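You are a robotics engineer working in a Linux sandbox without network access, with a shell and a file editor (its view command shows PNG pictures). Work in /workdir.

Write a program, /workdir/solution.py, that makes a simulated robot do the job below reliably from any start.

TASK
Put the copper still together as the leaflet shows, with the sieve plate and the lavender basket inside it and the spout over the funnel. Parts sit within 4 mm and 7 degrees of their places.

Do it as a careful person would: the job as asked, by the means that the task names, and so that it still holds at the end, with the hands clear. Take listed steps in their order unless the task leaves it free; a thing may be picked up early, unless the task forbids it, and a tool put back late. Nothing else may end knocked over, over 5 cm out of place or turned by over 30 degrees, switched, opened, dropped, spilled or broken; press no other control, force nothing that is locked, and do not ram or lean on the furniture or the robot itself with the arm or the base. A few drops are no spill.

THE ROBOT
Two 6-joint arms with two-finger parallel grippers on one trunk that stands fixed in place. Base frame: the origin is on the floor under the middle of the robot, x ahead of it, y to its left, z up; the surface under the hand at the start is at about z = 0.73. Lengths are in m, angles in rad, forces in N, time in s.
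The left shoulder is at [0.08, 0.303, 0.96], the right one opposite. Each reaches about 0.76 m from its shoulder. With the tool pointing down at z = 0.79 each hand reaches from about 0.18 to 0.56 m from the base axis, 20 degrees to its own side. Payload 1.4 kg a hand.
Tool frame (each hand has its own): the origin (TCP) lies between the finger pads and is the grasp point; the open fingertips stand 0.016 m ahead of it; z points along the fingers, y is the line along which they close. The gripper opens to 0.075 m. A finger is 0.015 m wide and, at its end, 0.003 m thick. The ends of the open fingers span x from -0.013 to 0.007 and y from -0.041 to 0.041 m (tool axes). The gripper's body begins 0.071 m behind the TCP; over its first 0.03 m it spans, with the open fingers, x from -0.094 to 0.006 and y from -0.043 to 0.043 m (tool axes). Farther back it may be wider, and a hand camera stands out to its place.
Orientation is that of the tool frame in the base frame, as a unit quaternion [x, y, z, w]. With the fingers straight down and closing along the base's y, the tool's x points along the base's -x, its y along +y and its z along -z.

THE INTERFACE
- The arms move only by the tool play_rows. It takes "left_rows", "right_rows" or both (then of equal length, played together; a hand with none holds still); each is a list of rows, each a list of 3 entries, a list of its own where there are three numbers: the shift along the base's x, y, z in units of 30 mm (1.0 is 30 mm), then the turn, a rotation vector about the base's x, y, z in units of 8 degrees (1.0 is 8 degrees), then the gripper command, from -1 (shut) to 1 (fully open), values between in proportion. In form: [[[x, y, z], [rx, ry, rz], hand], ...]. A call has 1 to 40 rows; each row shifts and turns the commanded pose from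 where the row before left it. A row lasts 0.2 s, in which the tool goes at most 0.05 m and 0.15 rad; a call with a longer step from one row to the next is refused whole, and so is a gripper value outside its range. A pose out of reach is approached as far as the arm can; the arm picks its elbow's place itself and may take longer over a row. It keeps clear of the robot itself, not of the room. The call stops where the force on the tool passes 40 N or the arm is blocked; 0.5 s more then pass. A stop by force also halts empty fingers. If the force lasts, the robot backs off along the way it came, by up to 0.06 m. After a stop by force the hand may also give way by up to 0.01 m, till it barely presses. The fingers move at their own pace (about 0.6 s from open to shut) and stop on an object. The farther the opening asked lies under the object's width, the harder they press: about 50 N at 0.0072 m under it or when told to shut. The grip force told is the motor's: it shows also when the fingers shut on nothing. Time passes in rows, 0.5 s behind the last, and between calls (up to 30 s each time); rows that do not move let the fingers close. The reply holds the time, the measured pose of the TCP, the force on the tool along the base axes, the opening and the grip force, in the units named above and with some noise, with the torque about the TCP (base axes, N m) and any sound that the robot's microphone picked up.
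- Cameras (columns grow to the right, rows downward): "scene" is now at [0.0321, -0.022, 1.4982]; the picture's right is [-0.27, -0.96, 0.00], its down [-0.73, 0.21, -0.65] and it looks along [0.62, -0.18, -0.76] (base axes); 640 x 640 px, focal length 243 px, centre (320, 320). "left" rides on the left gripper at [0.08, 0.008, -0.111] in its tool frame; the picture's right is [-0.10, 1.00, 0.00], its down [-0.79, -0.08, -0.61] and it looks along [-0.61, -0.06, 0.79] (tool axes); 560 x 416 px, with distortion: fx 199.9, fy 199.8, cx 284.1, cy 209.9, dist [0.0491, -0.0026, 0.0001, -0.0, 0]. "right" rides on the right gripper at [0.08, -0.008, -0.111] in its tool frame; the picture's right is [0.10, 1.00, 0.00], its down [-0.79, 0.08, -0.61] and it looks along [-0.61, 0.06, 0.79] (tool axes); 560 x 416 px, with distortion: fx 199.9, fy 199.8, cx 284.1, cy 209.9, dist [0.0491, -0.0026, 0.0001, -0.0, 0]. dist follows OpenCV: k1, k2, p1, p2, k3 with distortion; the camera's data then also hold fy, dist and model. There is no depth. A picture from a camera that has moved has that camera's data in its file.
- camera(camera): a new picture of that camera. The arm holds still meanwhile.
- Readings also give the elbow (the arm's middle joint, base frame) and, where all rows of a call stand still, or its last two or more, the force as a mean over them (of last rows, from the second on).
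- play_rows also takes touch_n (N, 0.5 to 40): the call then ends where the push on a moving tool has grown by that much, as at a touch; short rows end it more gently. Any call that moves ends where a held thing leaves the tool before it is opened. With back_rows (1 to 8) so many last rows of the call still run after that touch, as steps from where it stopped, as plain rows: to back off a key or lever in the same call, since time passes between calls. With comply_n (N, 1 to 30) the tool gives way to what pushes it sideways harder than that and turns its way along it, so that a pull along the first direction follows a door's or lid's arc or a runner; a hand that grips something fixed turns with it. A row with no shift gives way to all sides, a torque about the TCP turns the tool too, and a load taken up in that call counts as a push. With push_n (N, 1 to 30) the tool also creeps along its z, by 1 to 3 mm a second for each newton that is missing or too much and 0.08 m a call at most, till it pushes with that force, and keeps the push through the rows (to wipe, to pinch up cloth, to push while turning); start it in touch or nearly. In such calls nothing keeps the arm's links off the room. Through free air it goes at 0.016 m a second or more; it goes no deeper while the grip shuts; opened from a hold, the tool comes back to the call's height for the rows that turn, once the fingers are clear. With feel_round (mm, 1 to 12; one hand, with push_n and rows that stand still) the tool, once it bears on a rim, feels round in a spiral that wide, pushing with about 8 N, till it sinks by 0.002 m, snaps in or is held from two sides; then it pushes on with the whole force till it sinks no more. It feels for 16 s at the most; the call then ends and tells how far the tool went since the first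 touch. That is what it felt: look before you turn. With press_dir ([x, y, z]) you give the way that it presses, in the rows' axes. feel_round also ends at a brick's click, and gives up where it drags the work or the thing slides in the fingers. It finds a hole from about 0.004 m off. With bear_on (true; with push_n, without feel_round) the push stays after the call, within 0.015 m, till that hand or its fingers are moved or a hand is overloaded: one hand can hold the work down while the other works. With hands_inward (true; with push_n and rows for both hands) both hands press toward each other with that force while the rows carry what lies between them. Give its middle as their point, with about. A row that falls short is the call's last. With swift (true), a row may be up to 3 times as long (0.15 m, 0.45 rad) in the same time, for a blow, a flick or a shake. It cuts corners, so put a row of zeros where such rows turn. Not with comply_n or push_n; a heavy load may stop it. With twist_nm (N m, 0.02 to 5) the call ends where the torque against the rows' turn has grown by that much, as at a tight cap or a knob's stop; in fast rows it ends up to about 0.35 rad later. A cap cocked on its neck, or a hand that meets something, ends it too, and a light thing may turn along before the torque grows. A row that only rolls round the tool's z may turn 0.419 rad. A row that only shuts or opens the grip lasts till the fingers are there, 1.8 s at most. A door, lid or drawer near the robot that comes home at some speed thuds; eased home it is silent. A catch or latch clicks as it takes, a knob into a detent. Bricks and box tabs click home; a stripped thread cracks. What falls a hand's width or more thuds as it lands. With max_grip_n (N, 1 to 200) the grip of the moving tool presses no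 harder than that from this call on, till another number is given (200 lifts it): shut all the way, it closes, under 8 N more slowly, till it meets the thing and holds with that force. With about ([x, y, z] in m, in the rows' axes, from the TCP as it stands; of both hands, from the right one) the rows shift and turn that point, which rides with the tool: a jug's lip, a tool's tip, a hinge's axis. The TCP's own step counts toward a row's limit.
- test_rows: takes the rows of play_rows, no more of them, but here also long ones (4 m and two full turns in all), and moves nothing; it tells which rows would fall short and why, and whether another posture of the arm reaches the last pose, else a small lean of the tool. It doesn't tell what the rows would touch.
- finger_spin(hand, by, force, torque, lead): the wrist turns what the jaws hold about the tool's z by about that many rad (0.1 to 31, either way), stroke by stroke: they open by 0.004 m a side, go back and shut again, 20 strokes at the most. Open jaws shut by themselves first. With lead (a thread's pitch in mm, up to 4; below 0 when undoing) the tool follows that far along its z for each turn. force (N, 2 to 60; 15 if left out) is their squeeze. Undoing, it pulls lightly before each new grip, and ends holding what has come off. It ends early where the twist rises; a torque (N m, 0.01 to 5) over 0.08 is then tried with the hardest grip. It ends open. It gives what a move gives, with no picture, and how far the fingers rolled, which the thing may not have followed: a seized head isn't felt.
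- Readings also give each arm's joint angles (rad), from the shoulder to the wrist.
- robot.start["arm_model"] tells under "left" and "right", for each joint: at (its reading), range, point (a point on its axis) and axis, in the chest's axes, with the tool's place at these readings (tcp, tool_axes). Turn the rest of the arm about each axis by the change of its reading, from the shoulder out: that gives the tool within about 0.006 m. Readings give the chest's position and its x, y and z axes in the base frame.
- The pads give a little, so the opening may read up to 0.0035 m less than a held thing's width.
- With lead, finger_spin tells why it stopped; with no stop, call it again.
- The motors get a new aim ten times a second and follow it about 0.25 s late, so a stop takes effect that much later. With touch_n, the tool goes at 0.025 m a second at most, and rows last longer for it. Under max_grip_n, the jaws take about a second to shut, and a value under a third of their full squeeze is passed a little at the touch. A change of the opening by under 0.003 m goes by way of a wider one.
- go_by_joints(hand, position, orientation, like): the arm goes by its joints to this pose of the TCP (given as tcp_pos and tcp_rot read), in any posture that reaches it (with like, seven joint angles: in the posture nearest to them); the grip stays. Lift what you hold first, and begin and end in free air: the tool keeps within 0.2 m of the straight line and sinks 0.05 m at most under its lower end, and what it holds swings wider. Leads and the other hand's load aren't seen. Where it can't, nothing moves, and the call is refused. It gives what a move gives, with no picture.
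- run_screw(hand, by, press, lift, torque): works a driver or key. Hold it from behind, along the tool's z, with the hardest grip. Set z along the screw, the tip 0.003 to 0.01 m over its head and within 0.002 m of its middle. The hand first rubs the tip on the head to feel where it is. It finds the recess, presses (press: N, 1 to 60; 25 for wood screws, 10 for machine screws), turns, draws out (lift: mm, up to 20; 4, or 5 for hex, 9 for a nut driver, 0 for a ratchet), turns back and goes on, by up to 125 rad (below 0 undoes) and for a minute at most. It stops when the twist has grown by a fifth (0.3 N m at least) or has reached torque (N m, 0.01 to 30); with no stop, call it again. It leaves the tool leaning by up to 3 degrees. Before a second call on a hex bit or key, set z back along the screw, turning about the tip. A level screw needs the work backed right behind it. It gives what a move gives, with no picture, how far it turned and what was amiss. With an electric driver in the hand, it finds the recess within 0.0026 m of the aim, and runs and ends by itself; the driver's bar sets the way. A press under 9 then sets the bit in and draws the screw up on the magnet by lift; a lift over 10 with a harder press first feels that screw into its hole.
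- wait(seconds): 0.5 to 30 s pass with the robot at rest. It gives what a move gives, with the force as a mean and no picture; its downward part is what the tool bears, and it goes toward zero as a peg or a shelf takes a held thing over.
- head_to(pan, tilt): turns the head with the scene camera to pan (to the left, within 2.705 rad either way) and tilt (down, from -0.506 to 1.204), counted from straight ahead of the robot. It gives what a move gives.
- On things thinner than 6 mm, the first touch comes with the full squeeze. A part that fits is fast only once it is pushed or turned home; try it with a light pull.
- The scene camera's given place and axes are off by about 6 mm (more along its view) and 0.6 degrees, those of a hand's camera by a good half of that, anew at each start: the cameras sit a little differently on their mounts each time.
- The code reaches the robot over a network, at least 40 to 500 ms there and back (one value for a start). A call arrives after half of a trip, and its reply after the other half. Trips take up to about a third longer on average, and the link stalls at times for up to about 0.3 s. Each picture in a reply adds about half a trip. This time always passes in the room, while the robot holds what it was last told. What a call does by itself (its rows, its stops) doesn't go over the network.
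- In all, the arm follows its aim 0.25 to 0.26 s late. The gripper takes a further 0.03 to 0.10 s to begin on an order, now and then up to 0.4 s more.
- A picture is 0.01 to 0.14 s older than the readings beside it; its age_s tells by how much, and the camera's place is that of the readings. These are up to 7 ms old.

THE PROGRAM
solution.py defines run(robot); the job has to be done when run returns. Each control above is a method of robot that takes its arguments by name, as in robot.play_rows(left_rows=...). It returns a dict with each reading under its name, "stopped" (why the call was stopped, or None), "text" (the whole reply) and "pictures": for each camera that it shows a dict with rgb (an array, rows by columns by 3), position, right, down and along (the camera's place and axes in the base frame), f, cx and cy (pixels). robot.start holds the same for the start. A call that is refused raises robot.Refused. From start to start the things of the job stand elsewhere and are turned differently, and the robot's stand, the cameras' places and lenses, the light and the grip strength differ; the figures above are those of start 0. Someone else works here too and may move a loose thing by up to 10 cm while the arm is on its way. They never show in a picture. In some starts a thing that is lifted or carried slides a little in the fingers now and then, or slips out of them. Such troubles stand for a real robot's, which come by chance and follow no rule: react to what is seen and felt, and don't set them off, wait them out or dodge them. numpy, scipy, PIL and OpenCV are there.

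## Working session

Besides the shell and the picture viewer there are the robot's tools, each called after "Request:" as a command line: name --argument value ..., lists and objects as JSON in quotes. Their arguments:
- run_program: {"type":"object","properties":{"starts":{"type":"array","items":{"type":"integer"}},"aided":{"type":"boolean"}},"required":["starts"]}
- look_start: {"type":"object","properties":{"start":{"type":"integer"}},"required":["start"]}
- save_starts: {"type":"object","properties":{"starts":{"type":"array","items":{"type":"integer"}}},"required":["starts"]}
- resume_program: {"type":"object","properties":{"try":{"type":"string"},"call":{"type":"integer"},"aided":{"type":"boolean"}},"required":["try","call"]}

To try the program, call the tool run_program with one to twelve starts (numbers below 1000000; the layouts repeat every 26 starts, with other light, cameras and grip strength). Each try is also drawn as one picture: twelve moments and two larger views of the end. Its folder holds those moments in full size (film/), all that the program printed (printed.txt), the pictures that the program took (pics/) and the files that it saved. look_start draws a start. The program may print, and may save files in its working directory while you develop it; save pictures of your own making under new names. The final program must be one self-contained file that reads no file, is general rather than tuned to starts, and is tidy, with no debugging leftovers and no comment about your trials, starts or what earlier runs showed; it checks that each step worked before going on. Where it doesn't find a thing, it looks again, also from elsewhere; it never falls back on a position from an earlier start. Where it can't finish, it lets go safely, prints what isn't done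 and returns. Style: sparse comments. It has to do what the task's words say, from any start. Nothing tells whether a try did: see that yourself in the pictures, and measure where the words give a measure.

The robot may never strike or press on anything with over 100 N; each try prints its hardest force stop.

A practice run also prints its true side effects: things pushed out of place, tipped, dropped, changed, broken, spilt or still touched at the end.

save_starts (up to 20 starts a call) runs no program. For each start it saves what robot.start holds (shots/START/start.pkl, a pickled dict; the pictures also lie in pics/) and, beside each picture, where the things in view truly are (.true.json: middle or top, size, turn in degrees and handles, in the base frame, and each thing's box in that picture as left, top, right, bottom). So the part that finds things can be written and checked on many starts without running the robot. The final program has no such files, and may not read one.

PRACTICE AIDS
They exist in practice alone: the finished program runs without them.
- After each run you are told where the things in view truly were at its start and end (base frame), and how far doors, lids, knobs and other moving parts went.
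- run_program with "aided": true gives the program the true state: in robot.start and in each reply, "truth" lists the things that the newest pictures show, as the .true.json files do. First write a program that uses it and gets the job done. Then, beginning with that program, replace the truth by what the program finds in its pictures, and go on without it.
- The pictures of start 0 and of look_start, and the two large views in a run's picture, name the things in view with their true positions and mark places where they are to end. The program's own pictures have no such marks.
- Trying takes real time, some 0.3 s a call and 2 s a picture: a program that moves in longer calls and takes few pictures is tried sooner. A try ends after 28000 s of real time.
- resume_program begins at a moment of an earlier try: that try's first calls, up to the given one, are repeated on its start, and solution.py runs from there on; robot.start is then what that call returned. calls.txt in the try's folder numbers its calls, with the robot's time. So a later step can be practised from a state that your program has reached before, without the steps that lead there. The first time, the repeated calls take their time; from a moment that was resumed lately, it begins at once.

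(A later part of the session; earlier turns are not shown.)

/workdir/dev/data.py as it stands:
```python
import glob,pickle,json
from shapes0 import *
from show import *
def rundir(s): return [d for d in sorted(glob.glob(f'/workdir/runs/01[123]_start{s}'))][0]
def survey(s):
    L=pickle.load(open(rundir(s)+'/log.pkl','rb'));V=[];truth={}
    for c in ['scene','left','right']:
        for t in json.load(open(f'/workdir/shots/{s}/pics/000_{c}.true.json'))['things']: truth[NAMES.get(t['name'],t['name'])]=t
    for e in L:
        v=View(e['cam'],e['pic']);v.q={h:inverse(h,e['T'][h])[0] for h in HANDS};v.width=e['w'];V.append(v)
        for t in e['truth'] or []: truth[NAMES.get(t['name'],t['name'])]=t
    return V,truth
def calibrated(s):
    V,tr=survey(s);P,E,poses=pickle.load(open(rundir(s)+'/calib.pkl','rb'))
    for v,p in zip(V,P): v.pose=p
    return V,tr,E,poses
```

```bash
cd /workdir; cat src/j_task.py; cat dev/spy.py dev/core.py dev/m.py solution.py; ls dev runs
```

```text
# ---------------------------------------------------------------- the job

SQUEEZE = 16
SLIDE = variances(np.array([1.2, 0.3, 1.2]) * MM, np.array([0.7, 2.5, 0.7]) * DEG)


class Setback(Exception):
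    """A step did not work out; the state of things must be looked at anew."""


class Builder:
    def __init__(self, robot):
        self.world = World()
        self.belief = self.world.belief
        self.rig = Rig(robot, self.belief)
        self.parked, self.placed = set(), []

    # Moving

    def held(self, hand):
        return next((name for name, holder in self.belief.holder.items() if holder == hand), None)

    def load(self, hand):
        name = self.held(hand)
        return apply(self.belief.pose[name], thinned(SHAPES[name].cloud, 7 * MM)) if name else NOTHING

    def span(self, hand):
        return self.rig.width(hand) if self.held(hand) else self.rig.opening[hand]

    def travel(self, hand, q, floor=TABLE):
        if hand in self.parked and other(hand) not in self.parked:
            self.park(other(hand))
        belief, arm, terrain = self.belief, self.world.arm(hand), self.world.terrain(floor=floor)
        route = arm.route(terrain, belief.joints(hand), q, self.span(hand), self.load(hand))
        if route is None:
            raise Setback(f'no clear way for the {hand} arm')
        self.parked.discard(hand)
        if self.rig.follow(hand, [belief.reading_for(hand, q) for q in route]):
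            raise Setback(f'the {hand} arm was stopped on its way')

    def park(self, hand):
        if hand not in self.parked:
            self.travel(hand, PARK[hand])
            self.parked.add(hand)

    def glide(self, hand, T, pace=0.012, **options):
        """A short straight move of the real tool to a pose."""
        start = self.rig.pose(hand)
        twist = difference(forward(hand, self.belief.reading_for(hand, self.world.arm(hand).joints(T)[0])), start)
        count = int(max(norm(twist[:3]) / pace, norm(twist[3:]) / 0.06)) + 2
        shares = np.linspace(0, 1, count + 1)[1:]
        return self.rig.play(hand, [nudged(start, twist * s * (2 - s)) for s in shares], **options)

    # Looking

    def look(self, camera, wanted=None):
        view = self.rig.photo(camera)
        view.seen = self.world.observe(view, wanted)
        return view

    def survey(self):
        world, belief, rig = self.world, self.belief, self.rig
        for hand in HANDS:
            rig.follow(hand, [PARK[hand]])
            self.parked.add(hand)
        rig.take(rig.robot.head_to(pan=-0.2, tilt=1.0))
        views = [rig.photo('scene')]
        views[0].fixed = views[0].blockers = world.robot_layout(views[0])
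        clues = [Clues(views[0])]
        for name in ('table', 'base', 'leaflet'):
            world.place_fixture(name, clues)
        world.find_boards(clues)
        world.find_cloth(clues)
        front, left = belief.pose['table'][:2, 3] + (-0.35, 0.53)
        columns = {'left': (left - 0.14, max(left - 0.4, 0)), 'right': (min(left - 0.66, -0.1), max(left - 0.92, -0.6))}
        for hand in HANDS:
            for y, order in zip(columns[hand], (1, -1)):
                for ahead, lean in ((0.1, 0), (0.17, 20), (0.27, 30))[::order]:
                    x = max(front + ahead, 0.25 + ahead / 4)
                    azimuth = np.arctan2(y - root(hand)[1], x - root(hand)[0]) / 2
                    q, margin = inverse(hand, frame((x, y, 0.92), pointing(azimuth, lean * DEG)))
                    if margin > 0.03:
                        rig.follow(hand, [q], 0.04)
                        views.append(rig.photo(hand))
            rig.follow(hand, [PARK[hand]], 0.04)
        views.append(rig.photo('scene'))
        world.review(views)
        world.review(views)
        clues = [Clues(view) for view in views]
        world.find_boards(clues)
        world.review(views)
        world.find_cloth(clues)
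        world.find_parts(list(PARTS), clues)
        world.review(views)

    def vantage(self, hand, point, near, earlier=()):
        """Joint angles for a clear picture of a point from well above the loose parts."""
        arm, terrain = self.world.arm(hand), self.world.terrain(floor=TABLE + 0.095)
        azimuth, lean, back = np.mgrid[0:360:15, -20:61:20, 70:200:30].reshape(3, -1)
        tools = frame(point, pointing(azimuth * DEG, lean * DEG)) @ frame(np.outer(back * MM, -Z))
        q, margin = arm.joints(tools)
        eyes = (tools @ MOUNT[hand])[:, :3, 3]
        cost = norm((q - near) * EFFORT, axis=1) + back / 100 + sum(3 * (unit(eyes - point) @ unit(e - point)) ** 4 for e in earlier)
        good = np.flatnonzero(margin > 0.1)
        good = good[arm.room(terrain, q[good], self.span(hand), self.load(hand)) > 0.012]
        for k in good[np.argsort(cost[good])]:
            spots = point + 0.015 * unit(eyes[k] - point) + 0.012 * spins(4)[:, 0]
            if not any(SHAPES[name].hides(apply(inv(T), eyes[k]), apply(inv(T), spots)).mean() > 0.3
                       for name, T in self.belief.pose.items() if name in PARTS and name not in self.belief.holder
                       and norm(apply(T, SHAPES[name].centre) - point) > 0.02):
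                return q[k]
        return None

    # Handling

    def pick(self, name, hand, grasp, row):
        world, belief, rig, grasps = self.world, self.belief, self.rig, grasps_of(name)
        width, arm = grasps.width[row], world.arm(hand)
        rig.opening[hand] = min(width + SPARE, OPEN)
        hover = arm.hover(world.terrain(), belief.pose[name] @ grasp, rig.opening[hand])
        q = self.vantage(hand, apply(belief.pose[name], SHAPES[name].centre), arm.joints(hover)[0])
        if q is not None:
            self.travel(hand, q)
            belief.loosen(name, world.doubt(name, belief.pose[name]) / 4)
            self.note('vantage', name, self.look(hand))
        arm = world.arm(hand)
        hover = arm.hover(world.terrain(), belief.pose[name] @ grasp, rig.opening[hand])
        self.travel(hand, arm.joints(hover)[0])
        self.note('hover', name, self.look(hand))
        for height in (0.012, 0.004, 0):
            if self.glide(hand, shifted(belief.pose[name] @ grasp, height * Z)):
                raise Setback(f'the hand was stopped over the {name}')
        self.note('at grasp', name, None, difference(belief.tool(hand), belief.pose[name] @ grasp))
        rig.set_opening(hand, 0, still=6, max_grip_n=SQUEEZE)
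        self.note('shut %.1f of %.1f' % (rig.width(hand) * 1e3, width * 1e3), name)
        if abs(rig.width(hand) - width + MM) > 4 * MM:
            raise Setback(f'the {name} is not properly in the fingers')
        belief.hand_over(name, hand)
        self.slide(name, 1)
        for end in grasps.axis[row]:
            belief.centre_in_grip(name, end)
        self.glide(hand, world.arm(hand).hover(world.terrain(), belief.tool(hand), width, self.load(hand)))
        self.slide(name, 1)
        self.note('lifted', name, self.look(hand))

    def slide(self, name, scale):
        """Allows for the held part having moved between the pads."""
        A = lever(-self.belief.pose[name][:3, 3])
        self.belief.loosen(name, scale ** 2 * A @ SLIDE @ A.T)

    def tool_for(self, name, target, planned):
        """The tool pose near the planned one that brings the held part to a target, up to the part's symmetry."""
        in_hand, ways = self.belief.pose[name], PARTS[name].ways
        spin = yaw_of(inv(target) @ planned @ in_hand)
        spin -= wrap(spin, 2 * np.pi / ways) if ways else 0
        return target @ flat(0, 0, 0, spin) @ inv(in_hand)

    def put(self, name, hand, grasp, target, final):
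        world, belief, rig = self.world, self.belief, self.rig
        planned, terrain = target @ grasp, world.terrain()

        def tool():
            return self.tool_for(name, world.goal(name) if final else target, planned)

        arm = world.arm(hand)
        self.travel(hand, arm.joints(arm.hover(terrain, tool(), rig.width(hand), self.load(hand)))[0])
        self.slide(name, 0.5)
        self.note('over', name, self.look(hand))
        depth = terrain.lift(apply(target, SHAPES[name].cloud), 3)
        self.glide(hand, shifted(tool(), (depth + 0.01) * Z))
        self.glide(hand, shifted(tool(), (depth + 0.005) * Z))
        self.note('near', name, self.look(hand), difference(belief.tool(hand), shifted(tool(), (depth + 0.005) * Z)))
        self.glide(hand, shifted(tool(), (depth + 0.002) * Z))
        self.note('mouth', name, None, difference(belief.tool(hand), shifted(tool(), (depth + 0.002) * Z)))
        self.glide(hand, shifted(tool(), -0.002 * Z), 0.006, still=3)
        self.slide(name, 1)
        self.note('down', name, self.look(hand), difference(belief.tool(hand), tool()))
        self.release(name, hand)
        self.note('left', name, self.look(hand))

    def release(self, name, hand):
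        world, belief, rig = self.world, self.belief, self.rig
        rig.set_opening(hand, min(rig.width(hand) + LET_GO + MM, OPEN), still=4)
        belief.hand_over(name, None)
        T = belief.pose[name]
        if tilt_of(T) < 30 * DEG:
            belief.put(name, straightened(SHAPES[name], T), resting(1.5, 3, 2))
        else:
            belief.loosen(name, loose(2, 4))
        self.glide(hand, world.arm(hand).hover(world.terrain(), belief.tool(hand), rig.opening[hand]))

    def carry(self, name):
        world = self.world
        terrain = world.terrain([name])
        plan = plan_transfer(name, self.belief.pose[name], world.goal(name), [world.arm(hand) for hand in HANDS], terrain,
                             functools.cache(lambda: world.free_spots(name, terrain)))
        if plan is None:
            raise Setback(f'no way to take the {name}')
        cost, hand, grasp, row, target, final = plan
        self.note('plan %s c%.1f lean %.0f %.0f' % (hand, cost, 180 - tilt_of(self.belief.pose[name] @ grasp) / DEG, 180 - tilt_of(target @ grasp) / DEG), name)
        self.pick(name, hand, grasp, row)
        self.put(name, hand, grasp, target, final)
        return final

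    def note(self, *args):
        pass

    def build(self):
        self.survey()
        for name in PARTS:
            while not self.carry(name):
                pass
        for hand in HANDS:
            self.park(hand)
from core import *
import pickle,time,traceback,resource
from shapes0 import NAMES,truth_pose
from show import draw
class Spy:
    def __init__(s,r): s.r=r;s.start=r.start;s.truth={};s.fresh={};s.log=[];s.absorb(r.start);s.n=0
    def absorb(s,r):
        if r.get('truth'):
            s.fresh={NAMES.get(t['name'],t['name']):t for t in r['truth']};s.truth.update(s.fresh)
    def __getattr__(s,n):
        def f(**k):
            r=getattr(s.r,n)(**k);s.n+=1
            if n=='camera': s.absorb(r);s.last=r
            s.log.append((n,k,{a:b for a,b in r.items() if a not in('pictures','truth')}))
            return r
        return f
class Dev(Builder):
    def __init__(s,robot):
        s.spy=Spy(robot);s.out=open('notes.txt','w');s.rec=[];s.t0=time.time();super().__init__(s.spy)
    def say(s,*a): print(*a,file=s.out,flush=True)
    def note(s,tag,name,view=None,err=None):
        B=s.belief;h=B.holder.get(name) or (view.name if view is not None and view.name in HANDS else None)
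        o='%3d %-8s %-9s'%(s.spy.n,name,tag)
        if err is not None: o+=' err %s'%np.round(err*([1e3]*3+[1/DEG]*3),1)
        if h: o+=' F%s w%.1f'%(np.round(s.rig.reading[h+'_contact_force']),s.rig.width(h)*1e3)
        if view is not None:
            o+=' sup '+' '.join('%s %.2f/%d'%(n[:4],*view.seen[n]) for n in (name,PARTS[name].parent) if n in view.seen)
            low=['%s %.2f/%d'%(n,*v) for n,v in view.seen.items() if v[0]<.3 and v[1]>30 and n not in('table','leaflet',name)]
            par=PARTS[name].parent;F=s.spy.fresh
            if name in F and par in F and name in B.pose and par in B.pose and tag not in('vantage','hover','lifted'):
                mid=lambda n:np.array([.0185*(n=='bucket'),0,F[n]['size'][2]/2])
                tru=np.array(F[name]['centre'])-F[par]['centre'];bel=apply(B.world(name),mid(name))-apply(B.world(par),mid(par))
                o+=' | true %s t%d  bel-true %s t%.1f'%(np.round(tru*1e3),F[name]['tilt'],np.round((bel-tru)*1e3,1),tilt_of(B.world(name))/DEG)
            if low: o+=' LOW '+', '.join(low)
            c=apply(B.world(name),SHAPES[name].centre) if name in B.pose else None
            cv2.imwrite('v%03d_%s_%s.jpg'%(s.spy.n,name,tag.split()[0]),draw(view,2)[::-1,::-1] if view.name in HANDS else draw(view,2))
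            s.rec.append(dict(n=s.spy.n,tag=tag,name=name,pic={k:v for k,v in s.spy.last['pictures'][view.name].items()},cam=view.name,pose=view.pose,width=view.width,q=view.q,white=view.white,things={n:B.world(n) for n in B.pose},holder=dict(B.holder),tools={h:B.tool(h) for h in HANDS},truth=dict(s.spy.fresh),seen=view.seen))
        s.say(o)
    def finish(s):
        pickle.dump((s.rec,s.spy.log),open('rec.pkl','wb'))
        print('calls',s.spy.n,'real %.0f cpu %.0f mem %d'%(time.time()-s.t0,time.process_time(),resource.getrusage(0).ru_maxrss/1e3))
def go(robot,cls=Dev):
    d=cls(robot)
    try: d.build()
    except Exception: print(traceback.format_exc()[-700:])
    d.finish()
for _f in ['a_geom','b_arm','c_shapes','d_view','e_belief','f_rig','g_find','h_world','i_plan','j_task']: exec(compile(open(f'/workdir/src/{_f}.py').read(),_f+'.py','exec'))
np.set_printoptions(precision=4,suppress=True,linewidth=170)
import sys,cv2,glob
from show import *
fs=[f for a in sys.argv[3:] for f in sorted(glob.glob('/workdir/runs/'+a))];c=int(sys.argv[1]);r=int(sys.argv[2])
ims=[]
for f in fs:
    im=cv2.imread(f);h,w=im.shape[:2];im=im[max(h//2-int(r*.8),0):h//2+int(r*1.2),max(w//2-r,0):w//2+r].copy() if r else im
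    cv2.putText(im,f.split('/')[-1][:-4],(3,15),0,.5,(0,255,255),1);ims.append(im)
sheet('/workdir/pics/a.png',ims,c)
import sys,os; os.environ['OMP_NUM_THREADS']=os.environ['OPENBLAS_NUM_THREADS']='1'; sys.path.insert(0,'/workdir/dev')
from spy import *
def run(robot): go(robot)
dev:
__pycache__
arm3.py
cal1.py
calib0.py
cls.py
colours.pkl
colours.py
core.py
crops.py
data.py
errfit.py
errfit2.py
errfit3.py
ex.py
fit1.pkl
fitfinger.py
fitshape.py
gr.py
info1.pkl
kin0.py
m.py
mont.py
mont2.py
ov.py
ov2.py
room.py
room2.py
room3.py
room4.py
sfm.py
shapes0.py
show.py
spy.py
t_b2.py
t_big.py
t_g.py
t_plan.py
t_plan2.py
t_plan3.py
t_seed.py
t_small.py
t_small0.py
t_zoom.py
truths.pkl

runs:
002_start1
004_start0
005_start0
006_start0
006_start13
006_start15
007_start0
007_start13
007_start14
007_start15
007_start16
007_start17
007_start19
008_start0
009_start0
010_start0
011_start23
011_start3
011_start8
012_start0
012_start1
012_start10
012_start11
012_start12
012_start13
012_start2
012_start4
012_start5
012_start6
012_start7
012_start9
013_start14
013_start15
013_start16
013_start17
013_start18
013_start19
013_start20
013_start21
013_start22
013_start24
013_start25
014_start2
014_start4
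```

View /workdir/start0/pics/000_scene.png

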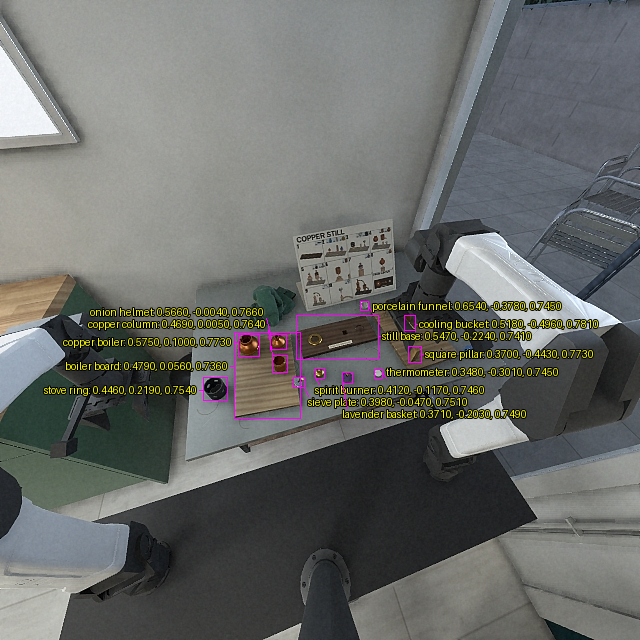

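```bash
cd /workdir; cat runs/014_start4/notes.txt; ls runs/014_start4 | head -30; ls runs/014_start4/film
```

```text
 31 flask    plan right c3.5 lean 20 20
 33 flask    vantage   F[-0.  1.  1.] w52.0 sup flas 0.67/45
 35 flask    hover     F[-0. -0.  1.] w52.0 sup flas 0.75/83
 38 flask    at grasp  err [-1.3 -0.1 -1.2  0.3  0.3  0.3]
 39 flask    shut 32.9 of 34.0
 41 flask    lifted    F[-1.  1. -1.] w32.9 sup flas 0.78/81
 43 flask    over      F[-2. -1. -0.] w32.9 sup flas 0.79/81 base 0.77/151 | true [ 89. -46.  61.] t1  bel-true [ 0.6  1.8 -0.3] t0.7
 46 flask    near      err [ 0.4  0.2  0.2 -0.2  0.  -0. ] F[ 0. -0.  0.] w32.9 sup flas 0.80/82 base 0.78/142 | true [ 88. -43.  34.] t1  bel-true [ 0.1  1.7 -0.1] t0.2
 47 flask    mouth     err [-1.4 -0.3 -1.3 -0.2 -0.   0.1] F[ 0. -0. -0.] w32.9
 49 flask    down      err [ 0.2  0.7 -0.5 -0.4  1.2 -0.1] F[-2.  0. -1.] w32.9 sup flas 0.77/53 base 0.72/146 | true [ 88. -42.  23.] t1  bel-true [-0.1  1.2  0.1] t1.3
 52 flask    left      F[ 0. -0. -0.] w46.0 sup flas 0.71/64 base 0.76/161 | true [ 88. -42.  23.] t0  bel-true [-0.7  1.   1. ] t0.0
 52 pillar   plan right c3.7 lean 20 20
 54 pillar   vantage   F[-1.  0. -0.] w40.0 sup pill 0.75/79 base 0.71/250 LOW right:1 0.23/85
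 56 pillar   hover     F[ 0. -0.  0.] w36.3 sup pill 0.71/91 base 0.71/221
 59 pillar   at grasp  err [-0.8  0.  -1.   0.2 -0.1  0.2]
 60 pillar   shut 17.7 of 18.0
 62 pillar   lifted    F[ 0.  0. -2.] w17.7 sup pill 0.76/111 base 0.70/224
 64 pillar   over      F[-0. -1.  0.] w17.7 sup pill 0.80/109 base 0.69/372 | true [ 32. -21.  75.] t1  bel-true [ 0.8  2.4 -1.4] t0.8
 67 pillar   near      err [ 0.8  2.6  0.9 -0.1  0.   0.3] F[ 0. -0. -0.] w17.7 sup pill 0.80/109 base 0.72/361 | true [ 31. -15.  51.] t0  bel-true [ 1.4  2.6 -1.2] t0.1
 68 pillar   mouth     err [-2.3  1.3 -0.6 -0.   0.1  0.3] F[0. 0. 1.] w17.7
 70 pillar   down      err [ 1.4  2.2 -0.3  0.3 -0.3 -0. ] F[-0.  0.  0.] w17.7 sup pill 0.76/79 base 0.71/339 | true [ 32. -16.  36.] t1  bel-true [ 1.2  3.4 -2.4] t0.4
 73 pillar   left      F[-0.  0. -1.] w30.6 sup pill 0.75/93 base 0.70/356 | true [ 32. -16.  32.] t0  bel-true [ 0.9  2.6 -1.7] t0.0 LOW boiler 0.22/48
 73 burner   plan left c7.4 lean 0 0
 76 burner   vantage   F[-1.  1.  1.] w48.1 sup burn 0.69/76 base 0.78/182
 78 burner   hover     F[-1.  1.  1.] w48.1 sup burn 0.70/93 base 0.79/179
 81 burner   at grasp  err [ 0.8 -0.1  0.3  0.2 -0.  -0.2]
 82 burner   shut 29.0 of 30.0
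 84 burner   lifted    F[ 0. -1. -1.] w29.0 sup burn 0.61/93 base 0.78/163
 86 burner   over      F[0. 0. 0.] w29.0 sup burn 0.54/93 base 0.72/228 | true [-75.  35.  55.] t1  bel-true [-0.2  0.2  1.5] t1.2
 89 burner   near      err [-0.4  0.1 -0.6 -0.2  0.  -0.3] F[-0.  2. -0.] w29.0 sup burn 0.61/93 base 0.76/202 | true [-77.  37.  31.] t1  bel-true [-0.3 -0.5  0.7] t0.2
 90 burner   mouth     err [ 0.   0.4 -1.6  0.2  0.1 -0. ] F[-0.  1. -0.] w29.0
 92 burner   down      err [-0.6 -0.6  0.  -0.4  1.3  0.1] F[-0.  1.  1.] w29.0 sup burn 0.57/77 base 0.74/192 | true [-76.  36.  21.] t1  bel-true [-1.5 -0.3  0.3] t1.3
 95 burner   left      F[ 0. -0.  0.] w42.1 sup burn 0.64/78 base 0.71/240 | true [-76.  36.  21.] t0  bel-true [-1.2 -0.4 -0.3] t0.0
 95 funnel   plan right c5.3 lean 30 30
 98 funnel   vantage   F[-1. -0. -1.] w51.5 sup funn 0.76/82 flas 0.75/43
100 funnel   hover     F[-4. -1.  0.] w51.5 sup funn 0.75/120 flas 0.73/52
103 funnel   at grasp  err [-2.  -0.9 -2.7 -0.1  0.4  0.1]
104 funnel   shut 33.4 of 34.0
106 funnel   lifted    F[-0.  0. -1.] w33.4 sup funn 0.63/115 flas 0.74/51
108 funnel   over      F[-1. -0.  0.] w33.4 sup funn 0.65/115 flas 0.73/65 | true [ 3. -2. 73.] t1  bel-true [ 0.3  0.4 -0.6] t0.9
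111 funnel   near      err [ 1.5  1.8 -1.1  0.  -0.  -0.2] F[0. 0. 0.] w33.4 sup funn 0.60/115 flas 0.72/61 | true [ 1.  2. 43.] t0  bel-true [ 0.6 -0.3 -0.6] t0.0
112 funnel   mouth     err [-2.9  0.4 -2.7 -0.1  0.3 -0.1] F[ 0.  0. -0.] w33.4
114 funnel   down      err [-0.8  0.9  2.8 -0.2  0.5 -0.2] F[ 0. -0.  0.] w33.4 sup funn 0.62/101 flas 0.67/58 | true [ 1.  2. 30.] t0  bel-true [-1.9 -1.2  0.8] t0.5
117 funnel   left      F[-0.  0.  0.] w46.2 sup funn 0.73/116 flas 0.64/47 | true [ 1.  1. 27.] t0  bel-true [-1.1 -0.1  0.7] t0.0
117 stove    plan left c3.3 lean 20 20
120 stove    vantage   F[-0. -1. -0.] w75.0 sup stov 0.67/123 base 0.80/42
122 stove    hover     F[-1.  0.  0.] w75.0 sup stov 0.65/179
125 stove    at grasp  err [-2.  -0.  -1.1 -0.1  0.5 -0.3]
126 stove    shut 56.4 of 58.0
128 stove    lifted    F[-3.  0. -1.] w56.4 sup stov 0.64/217 base 0.68/8
130 stove    over      F[-1.  2. -1.] w56.4 sup stov 0.62/219 base 0.76/158 | true [-70.  42.  90.] t1  bel-true [-1.1 -0.   1. ] t0.8
133 stove    near      err [-1.1 -1.  -0.   0.2  0.2 -0.2] F[-1.  1. -0.] w56.4 sup stov 0.60/217 base 0.78/132 | true [-77.  36.  40.] t0  bel-true [-0.9 -0.5  0.3] t0.3
134 stove    mouth     err [ 0.3 -1.8  0.3 -0.1 -0.3 -0. ] F[ 0. -1. -1.] w56.4
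136 stove    down      err [-0.8 -0.7  0.8 -0.1 -0.1  0.1] F[-1.  0. -0.] w56.4 sup stov 0.60/217 base 0.78/141 | true [-77.  36.  29.] t0  bel-true [-0.6 -0.4  1. ] t0.2
139 stove    left      F[ 0. -1. -1.] w69.5 sup stov 0.65/182 base 0.73/199 | true [-77.  36.  29.] t0  bel-true [ 0.4 -0.8 -0.4] t0.0
139 bucket   plan right c2.9 lean 20 20
142 bucket   vantage   F[0. 0. 0.] w74.3 sup buck 0.69/216
144 bucket   hover     F[-0.  0.  0.] w74.3 sup buck 0.57/260
147 bucket   at grasp  err [-0.3 -0.9 -0.2  0.1 -0.  -0.3]
148 bucket   shut 56.1 of 56.6
150 bucket   lifted    F[ 1.  0. -2.] w56.1 sup buck 0.65/283
152 bucket   over      F[-0. -1. -2.] w56.1 sup buck 0.61/286 pill 0.78/52 | true [ 19. -10. 100.] t1  bel-true [ 0.7 -0.6  0.5] t1.3
155 bucket   near      err [ 1.4  1.   1.7  0.  -0.2  0.3] F[ 0.  0. -1.] w56.1 sup buck 0.61/286 pill 0.72/34 | true [18. -6. 80.] t0  bel-true [ 0.4 -0.7  0.8] t0.2
156 bucket   mouth     err [-1.3 -0.2 -2.2 -0.1 -0.  -0. ] F[-0.  0. -2.] w56.1
158 bucket   down      err [ 0.9  0.8  2.6  0.4 -0.5  0.1] F[ 1. -0. -1.] w56.1 sup buck 0.61/286 pill 0.73/26 | true [17. -7. 68.] t0  bel-true [0.9 0.2 0.7] t0.6
161 bucket   left      F[-0.  1. -0.] w69.0 sup buck 0.67/278 pill 0.74/10 | true [17. -8. 64.] t0  bel-true [-0.6 -1.2  2.4] t0.1
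161 boiler   plan left c6.2 lean 30 30
164 boiler   vantage   F[-3.  0.  0.] w60.7 sup boil 0.62/198
166 boiler   hover     F[-0. -1.  0.] w60.7 sup boil 0.69/263
169 boiler   at grasp  err [-0.   1.  -0.6 -0.2 -0.   0.2]
170 boiler   shut 42.1 of 42.0
172 boiler   lifted    F[ 0.  0. -3.] w42.1 sup boil 0.67/280
174 boiler   over      F[ 0. -0. -0.] w42.1 sup boil 0.64/280 stov 0.63/111 | true [ 5.  4. 85.] t1  bel-true [-0.5  0.6  1.3] t0.6
177 boiler   near      err [-0.5 -0.1 -0.7  0.1  0.2 -0.1] F[ 0. -0. -1.] w42.1 sup boil 0.61/278 stov 0.59/83 | true [ 0. -1. 62.] t0  bel-true [-0.6  1.   1.4] t0.2
178 boiler   mouth     err [-0.2 -0.3  0.2  0.1  0.1 -0.2] F[ 1. -1. -1.] w42.1
180 boiler   down      err [-0.6 -0.2 -1.2 -0.4  0.1  0.1] F[-0. -1.  0.] w42.1 sup boil 0.62/278 stov 0.57/39 | true [ 0. -1. 53.] t0  bel-true [-0.6  0.6  1.3] t0.4
183 boiler   left      F[-0.  0. -0.] w55.2 sup boil 0.64/277 stov 0.56/24 | true [ 0. -1. 53.] t0  bel-true [-0.6  0.5  1.2] t0.0
183 coil     plan right c4.1 lean 30 30
186 coil     vantage   F[-1.  0.  0.] w36.1 sup coil 0.62/102 buck 0.64/182
188 coil     hover     F[-1.  0.  0.] w36.1 sup coil 0.63/134 buck 0.64/205
191 coil     at grasp  err [ 0.6 -0.1  1.2 -0.  -0.   0.1]
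192 coil     shut 18.2 of 18.0
194 coil     lifted    F[-1.  1. -1.] w0.0 sup coil 0.27/139 buck 0.67/204
196 coil     over      F[-1. -1.  0.] w0.0 sup coil 0.05/138 buck 0.58/175 | true [ -88. -147.  -68.] t0  bel-true [ 70.7 152.7 165.5] t0.4
199 coil     near      err [ 1.6  1.8 -0.9 -0.1 -0.2  0.1] F[-0.  0. -0.] w0.0 sup coil 0.07/138 buck 0.56/182 | true [ -88. -147.  -68.] t0  bel-true [ 73.1 156.7 146. ] t0.2
200 coil     mouth     err [-0.9  0.9 -1.3 -0.2  0.   0.2] F[ 1. -0.  0.] w0.0
202 coil     down      err [ 0.9  2.  -0.5 -0.1 -0.1 -0.2] F[-0. -1.  0.] w0.0 sup coil 0.03/51 buck 0.57/244 | true [ -88. -147.  -68.] t0  bel-true [ 72.3 157.   84. ] t0.1
205 coil     left      F[ 1. -0. -1.] w13.1 sup coil 0.10/89 buck 0.61/236 | true [ -88. -147.  -68.] t0  bel-true [ 71.5 154.6  83.8] t0.0
205 sieve    plan left c7.8 lean 30 30
208 sieve    vantage   F[2. 1. 0.] w34.3 sup siev 0.73/66 boil 0.60/92
210 sieve    hover     F[1. 1. 0.] w30.8 sup siev 0.76/86 boil 0.58/83
213 sieve    at grasp  err [0.6 0.5 0.5 0.1 0.  0.2]
214 sieve    shut 10.8 of 12.0
216 sieve    lifted    F[ 0.  0. -1.] w10.8 sup siev 0.68/90 boil 0.61/78
218 sieve    over      F[-1.  2. -0.] w10.8 sup siev 0.61/92 boil 0.62/238 | true [-1.  2. 72.] t1  bel-true [ 1.5 -1.2 -0.1] t0.4 LOW coil 0.10/33
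221 sieve    near      err [-0.6 -0.5  0.4 -0.3  0.1 -0.1] F[-0.  1. -0.] w10.8 sup siev 0.59/92 boil 0.60/246 | true [-2.  0. 54.] t1  bel-true [ 1.4 -0.6 -0.1] t0.3
222 sieve    mouth     err [-0.4  0.7  0.1 -0.  -0.  -0. ] F[0. 1. 0.] w10.8
224 sieve    down      err [ 0.6 -0.9 -1.5  0.1 -0.2  0. ] F[ 1. -1.  0.] w10.8 sup siev 0.46/33 boil 0.60/268 | true [-1.  0. 33.] t1  bel-true [ 1.7 -0.8  0. ] t0.3
227 sieve    left      F[-0. -0.  0.] w23.7 sup siev 0.48/46 boil 0.63/257 | true [-1.  0. 32.] t0  bel-true [ 1.2 -0.9  0.2] t0.0
227 column   plan left c3.7 lean 20 20
229 column   vantage   F[-1.  0.  0.] w59.8 sup colu 0.66/169 boil 0.64/181
231 column   hover     F[-1.  2.  1.] w59.8 sup colu 0.70/208 boil 0.69/131
234 column   at grasp  err [-0.9  0.2  0.   0.1  0.3  0. ]
235 column   shut 42.1 of 42.0
237 column   lifted    F[-0. -1. -1.] w42.1 sup colu 0.62/216 boil 0.70/114
239 column   over      F[-1.  0. -1.] w42.1 sup colu 0.64/222 boil 0.58/193 | true [  3.  -1. 102.] t1  bel-true [ 0.2 -0.3  0.1] t0.7
242 column   near      err [-1.1 -0.6 -2.1  0.1 -0.  -0.1] F[ 2. -1.  0.] w42.1 sup colu 0.60/222 boil 0.56/191 | true [-2. -1. 74.] t0  bel-true [0.9 0.4 0. ] t0.1
243 column   mouth     err [-1.1 -0.3 -0.6  0.1 -0.1 -0.2] F[1. 0. 0.] w42.1
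245 column   down      err [-0.5 -0.9  1.6 -0.2 -0.3 -0.1] F[ 0. -0. -1.] w42.1 sup colu 0.62/206 boil 0.63/191 | true [-1. -1. 55.] t1  bel-true [ 0.7  0.  -0.4] t0.4
248 column   left      F[-0.  1. -1.] w55.2 sup colu 0.69/188 boil 0.58/162 | true [-1. -1. 53.] t0  bel-true [ 0.7  0.1 -0.4] t0.0 LOW coil 0.11/39
248 basket   plan left c7.6 lean 30 30
250 basket   vantage   F[ 1. -2. -0.] w29.7 sup bask 0.64/95 colu 0.59/46 LOW coil 0.08/31
252 basket   hover     F[-0. -0.  0.] w29.7 sup bask 0.76/113
255 basket   at grasp  err [-0.3 -0.1  0.2 -0.1  0.2  0.1]
256 basket   shut 11.0 of 12.0
258 basket   lifted    F[-1. -0. -1.] w11.0 sup bask 0.69/127
260 basket   over      F[ 0.  1. -0.] w11.0 sup bask 0.74/123 colu 0.65/177 | true [ 1.  3. 73.] t1  bel-true [-0.5 -0.   0.3] t1.0 LOW coil 0.16/49
263 basket   near      err [-0.6 -1.5 -0.5  0.  -0.1  0. ] F[ 0.  0. -0.] w11.0 sup bask 0.78/127 colu 0.64/162 | true [ 0. -2. 49.] t1  bel-true [-0.5  0.6  0.8] t0.1 LOW coil 0.11/48
264 basket   mouth     err [-1.  -0.9 -0.5  0.2 -0.  -0.1] F[ 0. -0.  0.] w11.0
266 basket   down      err [-0.3 -0.7  0.6  0.9  0.6  0.1] F[-1. -0.  0.] w11.0 sup bask 0.46/41 colu 0.63/180 | true [-1. -1. 18.] t1  bel-true [0.5 0.6 0.5] t1.1 LOW coil 0.08/47
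269 basket   left      F[-0.  0. -0.] w23.9 sup bask 0.60/61 colu 0.68/193 | true [ 0. -1. 17.] t0  bel-true [-0.3  0.4  0.8] t0.0 LOW coil 0.11/48
269 helmet   plan left c7.0 lean 30 30
271 helmet   vantage   F[ 2. -1.  0.] w36.1 sup helm 0.68/101
273 helmet   hover     F[ 1. -0.  0.] w36.1 sup helm 0.65/126
276 helmet   at grasp  err [-0.9  1.2 -1.8  0.2  0.1 -0.1]
277 helmet   shut 16.8 of 18.0
279 helmet   lifted    F[ 0.  0. -1.] w16.8 sup helm 0.65/135
281 helmet   over      F[-1. -0. -1.] w16.8 sup helm 0.59/142 colu 0.64/164 | true [ 2.  2. 90.] t1  bel-true [0.1 0.4 1.4] t0.5
284 helmet   near      err [-0.5 -0.7  1.5 -0.2 -0.3  0. ] F[ 1. -1. -1.] w16.8 sup helm 0.60/145 colu 0.63/149 | true [-1. -2. 70.] t0  bel-true [0.7 1.1 1.2] t0.4 LOW coil 0.24/30
285 helmet   mouth     err [-0.9 -0.3  0.9 -0.  -0.2 -0.1] F[ 1.  2. -1.] w16.8
287 helmet   down      err [-1.  -0.6  1.  -0.1 -0.8 -0. ] F[ 1. -1.  2.] w16.8 sup helm 0.60/129 colu 0.56/90 | true [-1. -2. 46.] t0  bel-true [0.5 1.3 0.9] t0.9 LOW coil 0.13/46
290 helmet   left      F[-0.  2. -0.] w29.7 sup helm 0.65/130 colu 0.55/65 | true [-1. -2. 46.] t0  bel-true [0.6 1.5 0.9] t0.0 LOW coil 0.10/47
290 swan     plan right c6.0 lean 40 40
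293 swan     vantage   F[-2. -1.  0.] w36.1 sup swan 0.72/141
295 swan     hover     F[-1. -1.  0.] w36.1 sup swan 0.72/158
298 swan     at grasp  err [-0.6 -0.6 -0.2 -0.   0.3  0.3]
299 swan     shut 17.5 of 18.0
301 swan     lifted    F[-0.  0. -1.] w17.5 sup swan 0.60/160
303 swan     over      F[ 0.  0. -0.] w17.5 sup swan 0.56/169 coil 0.04/51 | true [ 15. 175. 197.] t3  bel-true [ -70.  -155.4  -83.5] t3.2 LOW coil 0.04/51
306 swan     near      err [ 0.6  0.6  4.   0.3 -0.2  0.3] F[-0. -0. -1.] w17.5 sup swan 0.57/169 coil 0.10/52 | true [ 16. 180. 182.] t1  bel-true [ -70.6 -155.2  -84.3] t0.3 LOW coil 0.10/52
307 swan     mouth     err [-0.7 -1.1  0.4 -0.1 -0.5  0. ] F[-0.  0.  0.] w17.5
309 swan     down      err [ 3.3  2.3  2.4 -0.1 -0.4  0. ] F[-0.  0.  2.] w17.5 sup swan 0.61/144 coil 0.11/45 | true [ 19. 182. 162.] t1  bel-true [ -70.8 -156.1  -83.6] t0.4 LOW coil 0.11/45
312 swan     left      F[ 0.  0. -1.] w30.6 sup swan 0.10/171 coil 0.05/45 | true [  6. 187. 141.] t26  bel-true [ -56.8 -163.   -61.4] t0.0 LOW coil 0.05/45, bucket 0.04/148
312 thermometer plan right c5.6 lean 20 20
314 thermometer vantage   F[ 0.  0. -0.] w44.4 sup ther 0.71/68 LOW bucket 0.11/50
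316 thermometer hover     F[-0.  0.  0.] w44.4 sup ther 0.72/94
319 thermometer at grasp  err [ 0.1  0.4  0.  -0.1 -0.1 -0.1]
320 thermometer shut 24.6 of 26.0
322 thermometer lifted    F[-0.  0. -0.] w24.6 sup ther 0.61/85
324 thermometer over      F[-2. -0. -2.] w24.6 sup ther 0.64/84 swan 0.17/161 | true [-42.  13. 115.] t1  bel-true [-11.7  10.8 -26.5] t0.7 LOW swan 0.17/161, coil 0.07/45, bucket 0.12/129
327 thermometer near      err [ 1.2  1.  -1.1 -0.3  0.3  0.1] F[0. 0. 0.] w24.6 sup ther 0.61/84 swan 0.15/165 | true [-41.  16.  92.] t2  bel-true [-12.3  10.1 -27. ] t0.5 LOW swan 0.15/165, coil 0.11/53, bucket 0.14/137
328 thermometer mouth     err [-1.  -0.1  0.   0.1 -0.2 -0.1] F[1. 0. 1.] w24.6
330 thermometer down      err [-0.5  0.8 -1.4 -0.2  0.5 -0.2] F[1. 0. 0.] w24.6 sup ther 0.63/75 swan 0.16/153 | true [-43.  15.  77.] t1  bel-true [-12.1  10.9 -28.4] t0.5 LOW swan 0.16/153, coil 0.12/50, bucket 0.15/139
333 thermometer left      F[-1. -1. -1.] w37.5 sup ther 0.16/91 swan 0.12/133 | true [-44.  11.  67.] t16  bel-true [ -8.7  13.  -17.1] t0.0 LOW swan 0.12/133, coil 0.10/48, bucket 0.14/132
calls.txt
film
film.png
notes.txt
pics
printed.txt
rec.pkl
solution.py
v033_flask_vantage.jpg
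v035_flask_hover.jpg
v041_flask_lifted.jpg
v043_flask_over.jpg
v046_flask_near.jpg
v049_flask_down.jpg
v052_flask_left.jpg
v054_pillar_vantage.jpg
v056_pillar_hover.jpg
v062_pillar_lifted.jpg
v064_pillar_over.jpg
v067_pillar_near.jpg
v070_pillar_down.jpg
v073_pillar_left.jpg
v076_burner_vantage.jpg
v078_burner_hover.jpg
v084_burner_lifted.jpg
v086_burner_over.jpg
v089_burner_near.jpg
v092_burner_down.jpg
v095_burner_left.jpg
v098_funnel_vantage.jpg
00_0s.png
01_20s.png
02_45s.png
03_97s.png
04_128s.png
05_162s.png
06_210s.png
07_263s.png
08_333s.png
09_435s.png
10_538s.png
11_651s.png
```

```bash
cd /workdir; head -40 runs/014_start2/notes.txt; cat dev/show.py dev/t_plan.py dev/t_small0.py; ls runs/*/ | grep -i leaf; ls pics | head -50
```

```text
 31 flask    plan right c3.7 lean 0 0
 33 flask    vantage   F[0. 0. 0.] w52.2 sup flas 0.75/61 base 0.78/270
 35 flask    hover     F[ 0. -0.  0.] w52.2 sup flas 0.77/74 base 0.74/259
 38 flask    at grasp  err [-0.8 -0.4  0.2  0.2  0.2  0. ]
 39 flask    shut 32.9 of 34.0
 41 flask    lifted    F[ 0. -0. -0.] w32.9 sup flas 0.73/80 base 0.80/158
 43 flask    over      F[-2. -1. -1.] w32.9 sup flas 0.74/80 base 0.79/333 | true [  4. -98.  58.] t1  bel-true [-0.7 -0.6  0.6] t1.0
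 46 flask    near      err [ 1.  -0.2  0.4  0.1  0.   0.1] F[-1.  0. -0.] w32.9 sup flas 0.75/80 base 0.79/336 | true [  2. -97.  35.] t0  bel-true [-0.1 -0.2 -0.4] t0.1
 47 flask    mouth     err [ 0.  -0.2  0.9  0.1  0.   0.2] F[-0.  0.  0.] w32.9
 49 flask    down      err [ 0.6  0.7 -1.  -0.3 -0.4  0.2] F[ 0. -1.  3.] w32.9 sup flas 0.70/55 base 0.78/320 | true [  2. -96.  23.] t1  bel-true [-0.4 -0.3  0.1] t0.5
 52 flask    left      F[ 1. -0. -0.] w45.8 sup flas 0.73/55 base 0.77/337 | true [  2. -96.  23.] t0  bel-true [-0.2 -0.5 -0.1] t0.0
 52 pillar   plan right c3.1 lean 10 10
 54 pillar   vantage   F[2. 0. 0.] w36.7 sup pill 0.70/55 base 0.76/199
 56 pillar   hover     F[ 0. -0.  0.] w36.7 sup pill 0.72/62 base 0.79/253
 59 pillar   at grasp  err [-0.8 -0.4  0.1  0.4  0.1 -0.4]
 60 pillar   shut 17.5 of 18.0
 62 pillar   lifted    F[ 0. -0. -2.] w17.5 sup pill 0.79/92 base 0.79/264
 64 pillar   over      F[-3. -1. -1.] w17.5 sup pill 0.79/66 base 0.77/349 | true [ -4. -38.  79.] t2  bel-true [ 4.5  0.4 -5.2] t0.2
 67 pillar   near      err [ 0.1  1.  -0.3 -0.1  0.1 -0. ] F[-1.  0. -0.] w17.5 sup pill 0.79/66 base 0.77/343 | true [ -4. -35.  54.] t2  bel-true [ 4.3  0.9 -5.2] t0.2
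 68 pillar   mouth     err [-0.6  1.   1.6 -0.   0.1 -0. ] F[ 0. -0. -1.] w17.5
 70 pillar   down      err [ 2.3  1.2  4.6  0.1 -1.3  0.4] F[ 1. -0.  4.] w17.5 sup pill 0.81/55 base 0.76/342 | true [ -3. -34.  44.] t1  bel-true [ 6.4  0.3 -5.2] t1.3
 73 pillar   left      F[-0.  0. -0.] w30.4 sup pill 0.51/70 base 0.77/341 | true [ 30. -35.  14.] t90  bel-true [-28.2  -0.6  27. ] t0.0
 73 burner   plan right c8.9 lean 0 0
 75 burner   vantage   F[-1. -2. -0.] w47.6 sup burn 0.67/71 base 0.78/23
 77 burner   hover     F[ 0.  0. -0.] w47.6 sup burn 0.68/90 base 0.74/20
 80 burner   at grasp  err [-0.9  0.7 -0.4 -0.1 -0.2  0. ]
 81 burner   shut 28.7 of 30.0
 83 burner   lifted    F[ 0.  0. -1.] w28.7 sup burn 0.61/94 base 0.73/17
 85 burner   over      F[ 2.  0. -1.] w28.7 sup burn 0.64/94 base 0.69/254 | true [-4. 89. 56.] t3  bel-true [0.  0.  0.3] t2.0 LOW pillar 0.25/67
 88 burner   near      err [ 1.8 -0.8  2.9  0.1 -0.3 -0.3] F[ 1. -0. -1.] w28.7 sup burn 0.66/94 base 0.67/252 | true [ 1. 84. 35.] t1  bel-true [0.  0.2 0. ] t0.4
 89 burner   mouth     err [ 0.5 -1.   2.3  0.2 -0.   0. ] F[0. 0. 1.] w28.7
 91 burner   down      err [ 1.2 -1.   1.3  0.2 -0.4 -0. ] F[-1. -0.  2.] w28.7 sup burn 0.62/89 base 0.63/246 | true [ 0. 85. 23.] t1  bel-true [ 0.4 -1.  -0.7] t0.4
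 94 burner   left      F[-0.  0.  0.] w41.6 sup burn 0.73/83 base 0.70/270 | true [ 0. 85. 21.] t0  bel-true [-0.1 -0.7 -0.4] t0.0 LOW pillar 0.17/45
 94 funnel   plan right c8.8 lean 30 30
 96 funnel   vantage   F[-2.  0.  0.] w51.8 sup funn 0.77/84
 98 funnel   hover     F[ 1. -1.  0.] w51.8 sup funn 0.63/69
101 funnel   at grasp  err [-0.4  0.3 -0.2 -0.1 -0.1 -0. ]
102 funnel   shut 33.3 of 34.0
104 funnel   lifted    F[ 0.  1. -0.] w33.3 sup funn 0.59/101
106 funnel   over      F[ 0. -0. -0.] w33.3 sup funn 0.69/111 flas 0.74/59 | true [-2. -1. 69.] t2  bel-true [ 1.1 -0.1 -0.2] t1.2 LOW pillar 0.16/115
from core import *
def draw(view,scale=3,crop=None,names=None,gamma=.85,dots=True):
    im=view.rgb[...,::-1];x0,y0,x1,y1=crop or (0,0,*view.size)
    M=np.array([[scale,0,-x0*scale+(scale-1)/2],[0,scale,-y0*scale+(scale-1)/2]],float)
    im=cv2.warpAffine(im,M,(int((x1-x0)*scale),int((y1-y0)*scale)),flags=cv2.INTER_CUBIC);im=(255*(im/255)**gamma).astype(np.uint8)
    for n,s,T in view.blockers:
        if (names and n not in names) or not view.may_show(s,T) or not dots: continue
        o=Outline(view,s,T,n)
        for p in o.pixels@M[:,:2].T+M[:,2]: cv2.circle(im,tuple(np.rint(p*8).astype(int)),6 if scale>2.5 else 3,(255,255,0) if n.endswith(':') else (0,255,0),-1,cv2.LINE_AA,3)
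    return im
def zoom(view,name,S=300,pad=1.05,upright=True):
    s,T=[(s,T) for n,s,T in view.blockers if n==name][0]
    p=view.project(apply(T,np.vstack(s.hulls)))[0];c=(p.min(0)+p.max(0))/2;r=min((p.max(0)-p.min(0)).max()/2*pad+5,250)
    im=draw(view,S/(2*r),(c[0]-r,c[1]-r,c[0]+r+1,c[1]+r+1),[name])[:S,:S]
    return im[::-1,::-1] if view.name!='scene' and upright else im
def sheet(out,ims,cols):
    H=max(i.shape[0] for i in ims);W=max(i.shape[1] for i in ims)
    M=np.zeros((H*((len(ims)+cols-1)//cols),W*cols,3),np.uint8)
    for k,i in enumerate(ims): M[k//cols*H:k//cols*H+i.shape[0],k%cols*W:k%cols*W+i.shape[1]]=i
    cv2.imwrite(out,M)
from t_small0 import *
for s in map(int,sys.argv[1:]):
    V,tr,W,G=load(s);W.belief=B=pickle.load(open(rundir(s)+'/stage2.pkl','rb'))[0]
    W.find_cloth([Clues(v) for v in V]);out='%2d'%s;t0=time.time();q=dict(PARK);arms=[W.arm(h) for h in HANDS]
    for n in PARTS:
        for k in range(4):
            t=time.time();ter=W.terrain([n]);T=B.pose[n]
            p=plan_transfer(n,T,W.goal(n),arms,ter,functools.cache(lambda:W.free_spots(n,ter)))
            if not p: out+=' | %s NONE'%n;B.pose[n]=W.goal(n);break
            c,h,g,row,U,final=p;w=grasps_of(n).width[row];A=W.arm(h);full=W.terrain();o=min(w+SPARE,OPEN);ld=apply(inv(g),thinned(SHAPES[n].cloud,.008))
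            a,a2,b=[A.joints(x)[0] for x in (A.hover(full,T@g,o),A.hover(ter,T@g,w,ld),A.hover(ter,U@g,w,ld))]
            r1=A.route(full,q[h],a,o);r2=A.route(ter,a2,b,w,ld);q[h]=b;q[other(h)]=PARK[other(h)]
            if not final or c>10 or r1 is None or r2 is None or time.time()-t>4: out+=' | %s %s%s c%.0f l%.0f,%.0f r%s%s %.0fs'%(n,h[0],'' if final else '>t%.0f'%(tilt_of(U)/DEG),c,180-tilt_of(T@g)/DEG,180-tilt_of(U@g)/DEG,'X' if r1 is None else len(r1),'X' if r2 is None else len(r2),time.time()-t)
            B.pose[n]=U if final or tilt_of(U)>.5 else standing(n,turns(2,yaw_of(U)),np.r_[apply(U,SHAPES[n].centre)[:2],apply(U,SHAPES[n].cloud)[:,2].min()])
            if final: break
    print(out,'%.0fs'%(time.time()-t0),flush=True)
from data import *
import sys,time
def load(s):
    V,tr=survey(s);PW,B=pickle.load(open(rundir(s)+'/stage1.pkl','rb'));W=World();W.belief=B
    now=dict(B.q)
    for v,(p,w) in zip(V,PW):
        v.pose,v.white=p,w
        for h in HANDS: B.advance(h,v.q[h])
        L=W.robot_layout(v)
        if v.name in HANDS:
            D=v.pose@inv(B.camera(v));L=[(n,sh,D@T if n.startswith(v.name) else T) for n,sh,T in L]
        v.fixed=L
    G=B.pose['base']@inv(truth_pose(tr['base']))
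    return V,tr,W,G
if __name__=='__main__':
  for s in map(int,sys.argv[1:]):
    V,tr,W,G=load(s);C=[Clues(v) for v in V];W.explain(C);t0=time.time()
    print('start',s)
    for n,part in PARTS.items():
        t=time.time();sh=part.shape
        spots=seeds(sh,C,W.places(0.005,sh.centre[2]+np.array([0,.014])),8)
        c=apply(G,np.array(tr[n]['centre']));d=[norm(p-c[:2]) for p in spots];t1=time.time()
        rots={0:spins(1),4:spins(6,np.pi/2),1:spins(24)}[part.ways]
        F=candidates(sh,C,spots,rots,LEVELS,loose(3,6),4)
        print('  %-11s T%3d seed %d %2.0f |'%(n,tr[n]['tilt'],np.argmin(d),min(d)*1e3),' '.join('%.2f/%3d e%3.0f t%2.0f;'%(a,w,norm(apply(T,sh.centre)-c)*1e3,tilt_of(T)/DEG) for a,w,T in F),'%.1f %.1f'%(t1-t,time.time()-t1))
a.png
b.png
```

```bash
cd /workdir; python dev/m.py 3 170 '014_start2/v05[46]*' '014_start2/v06*' '014_start2/v070*'
```

```text
(no output)
```

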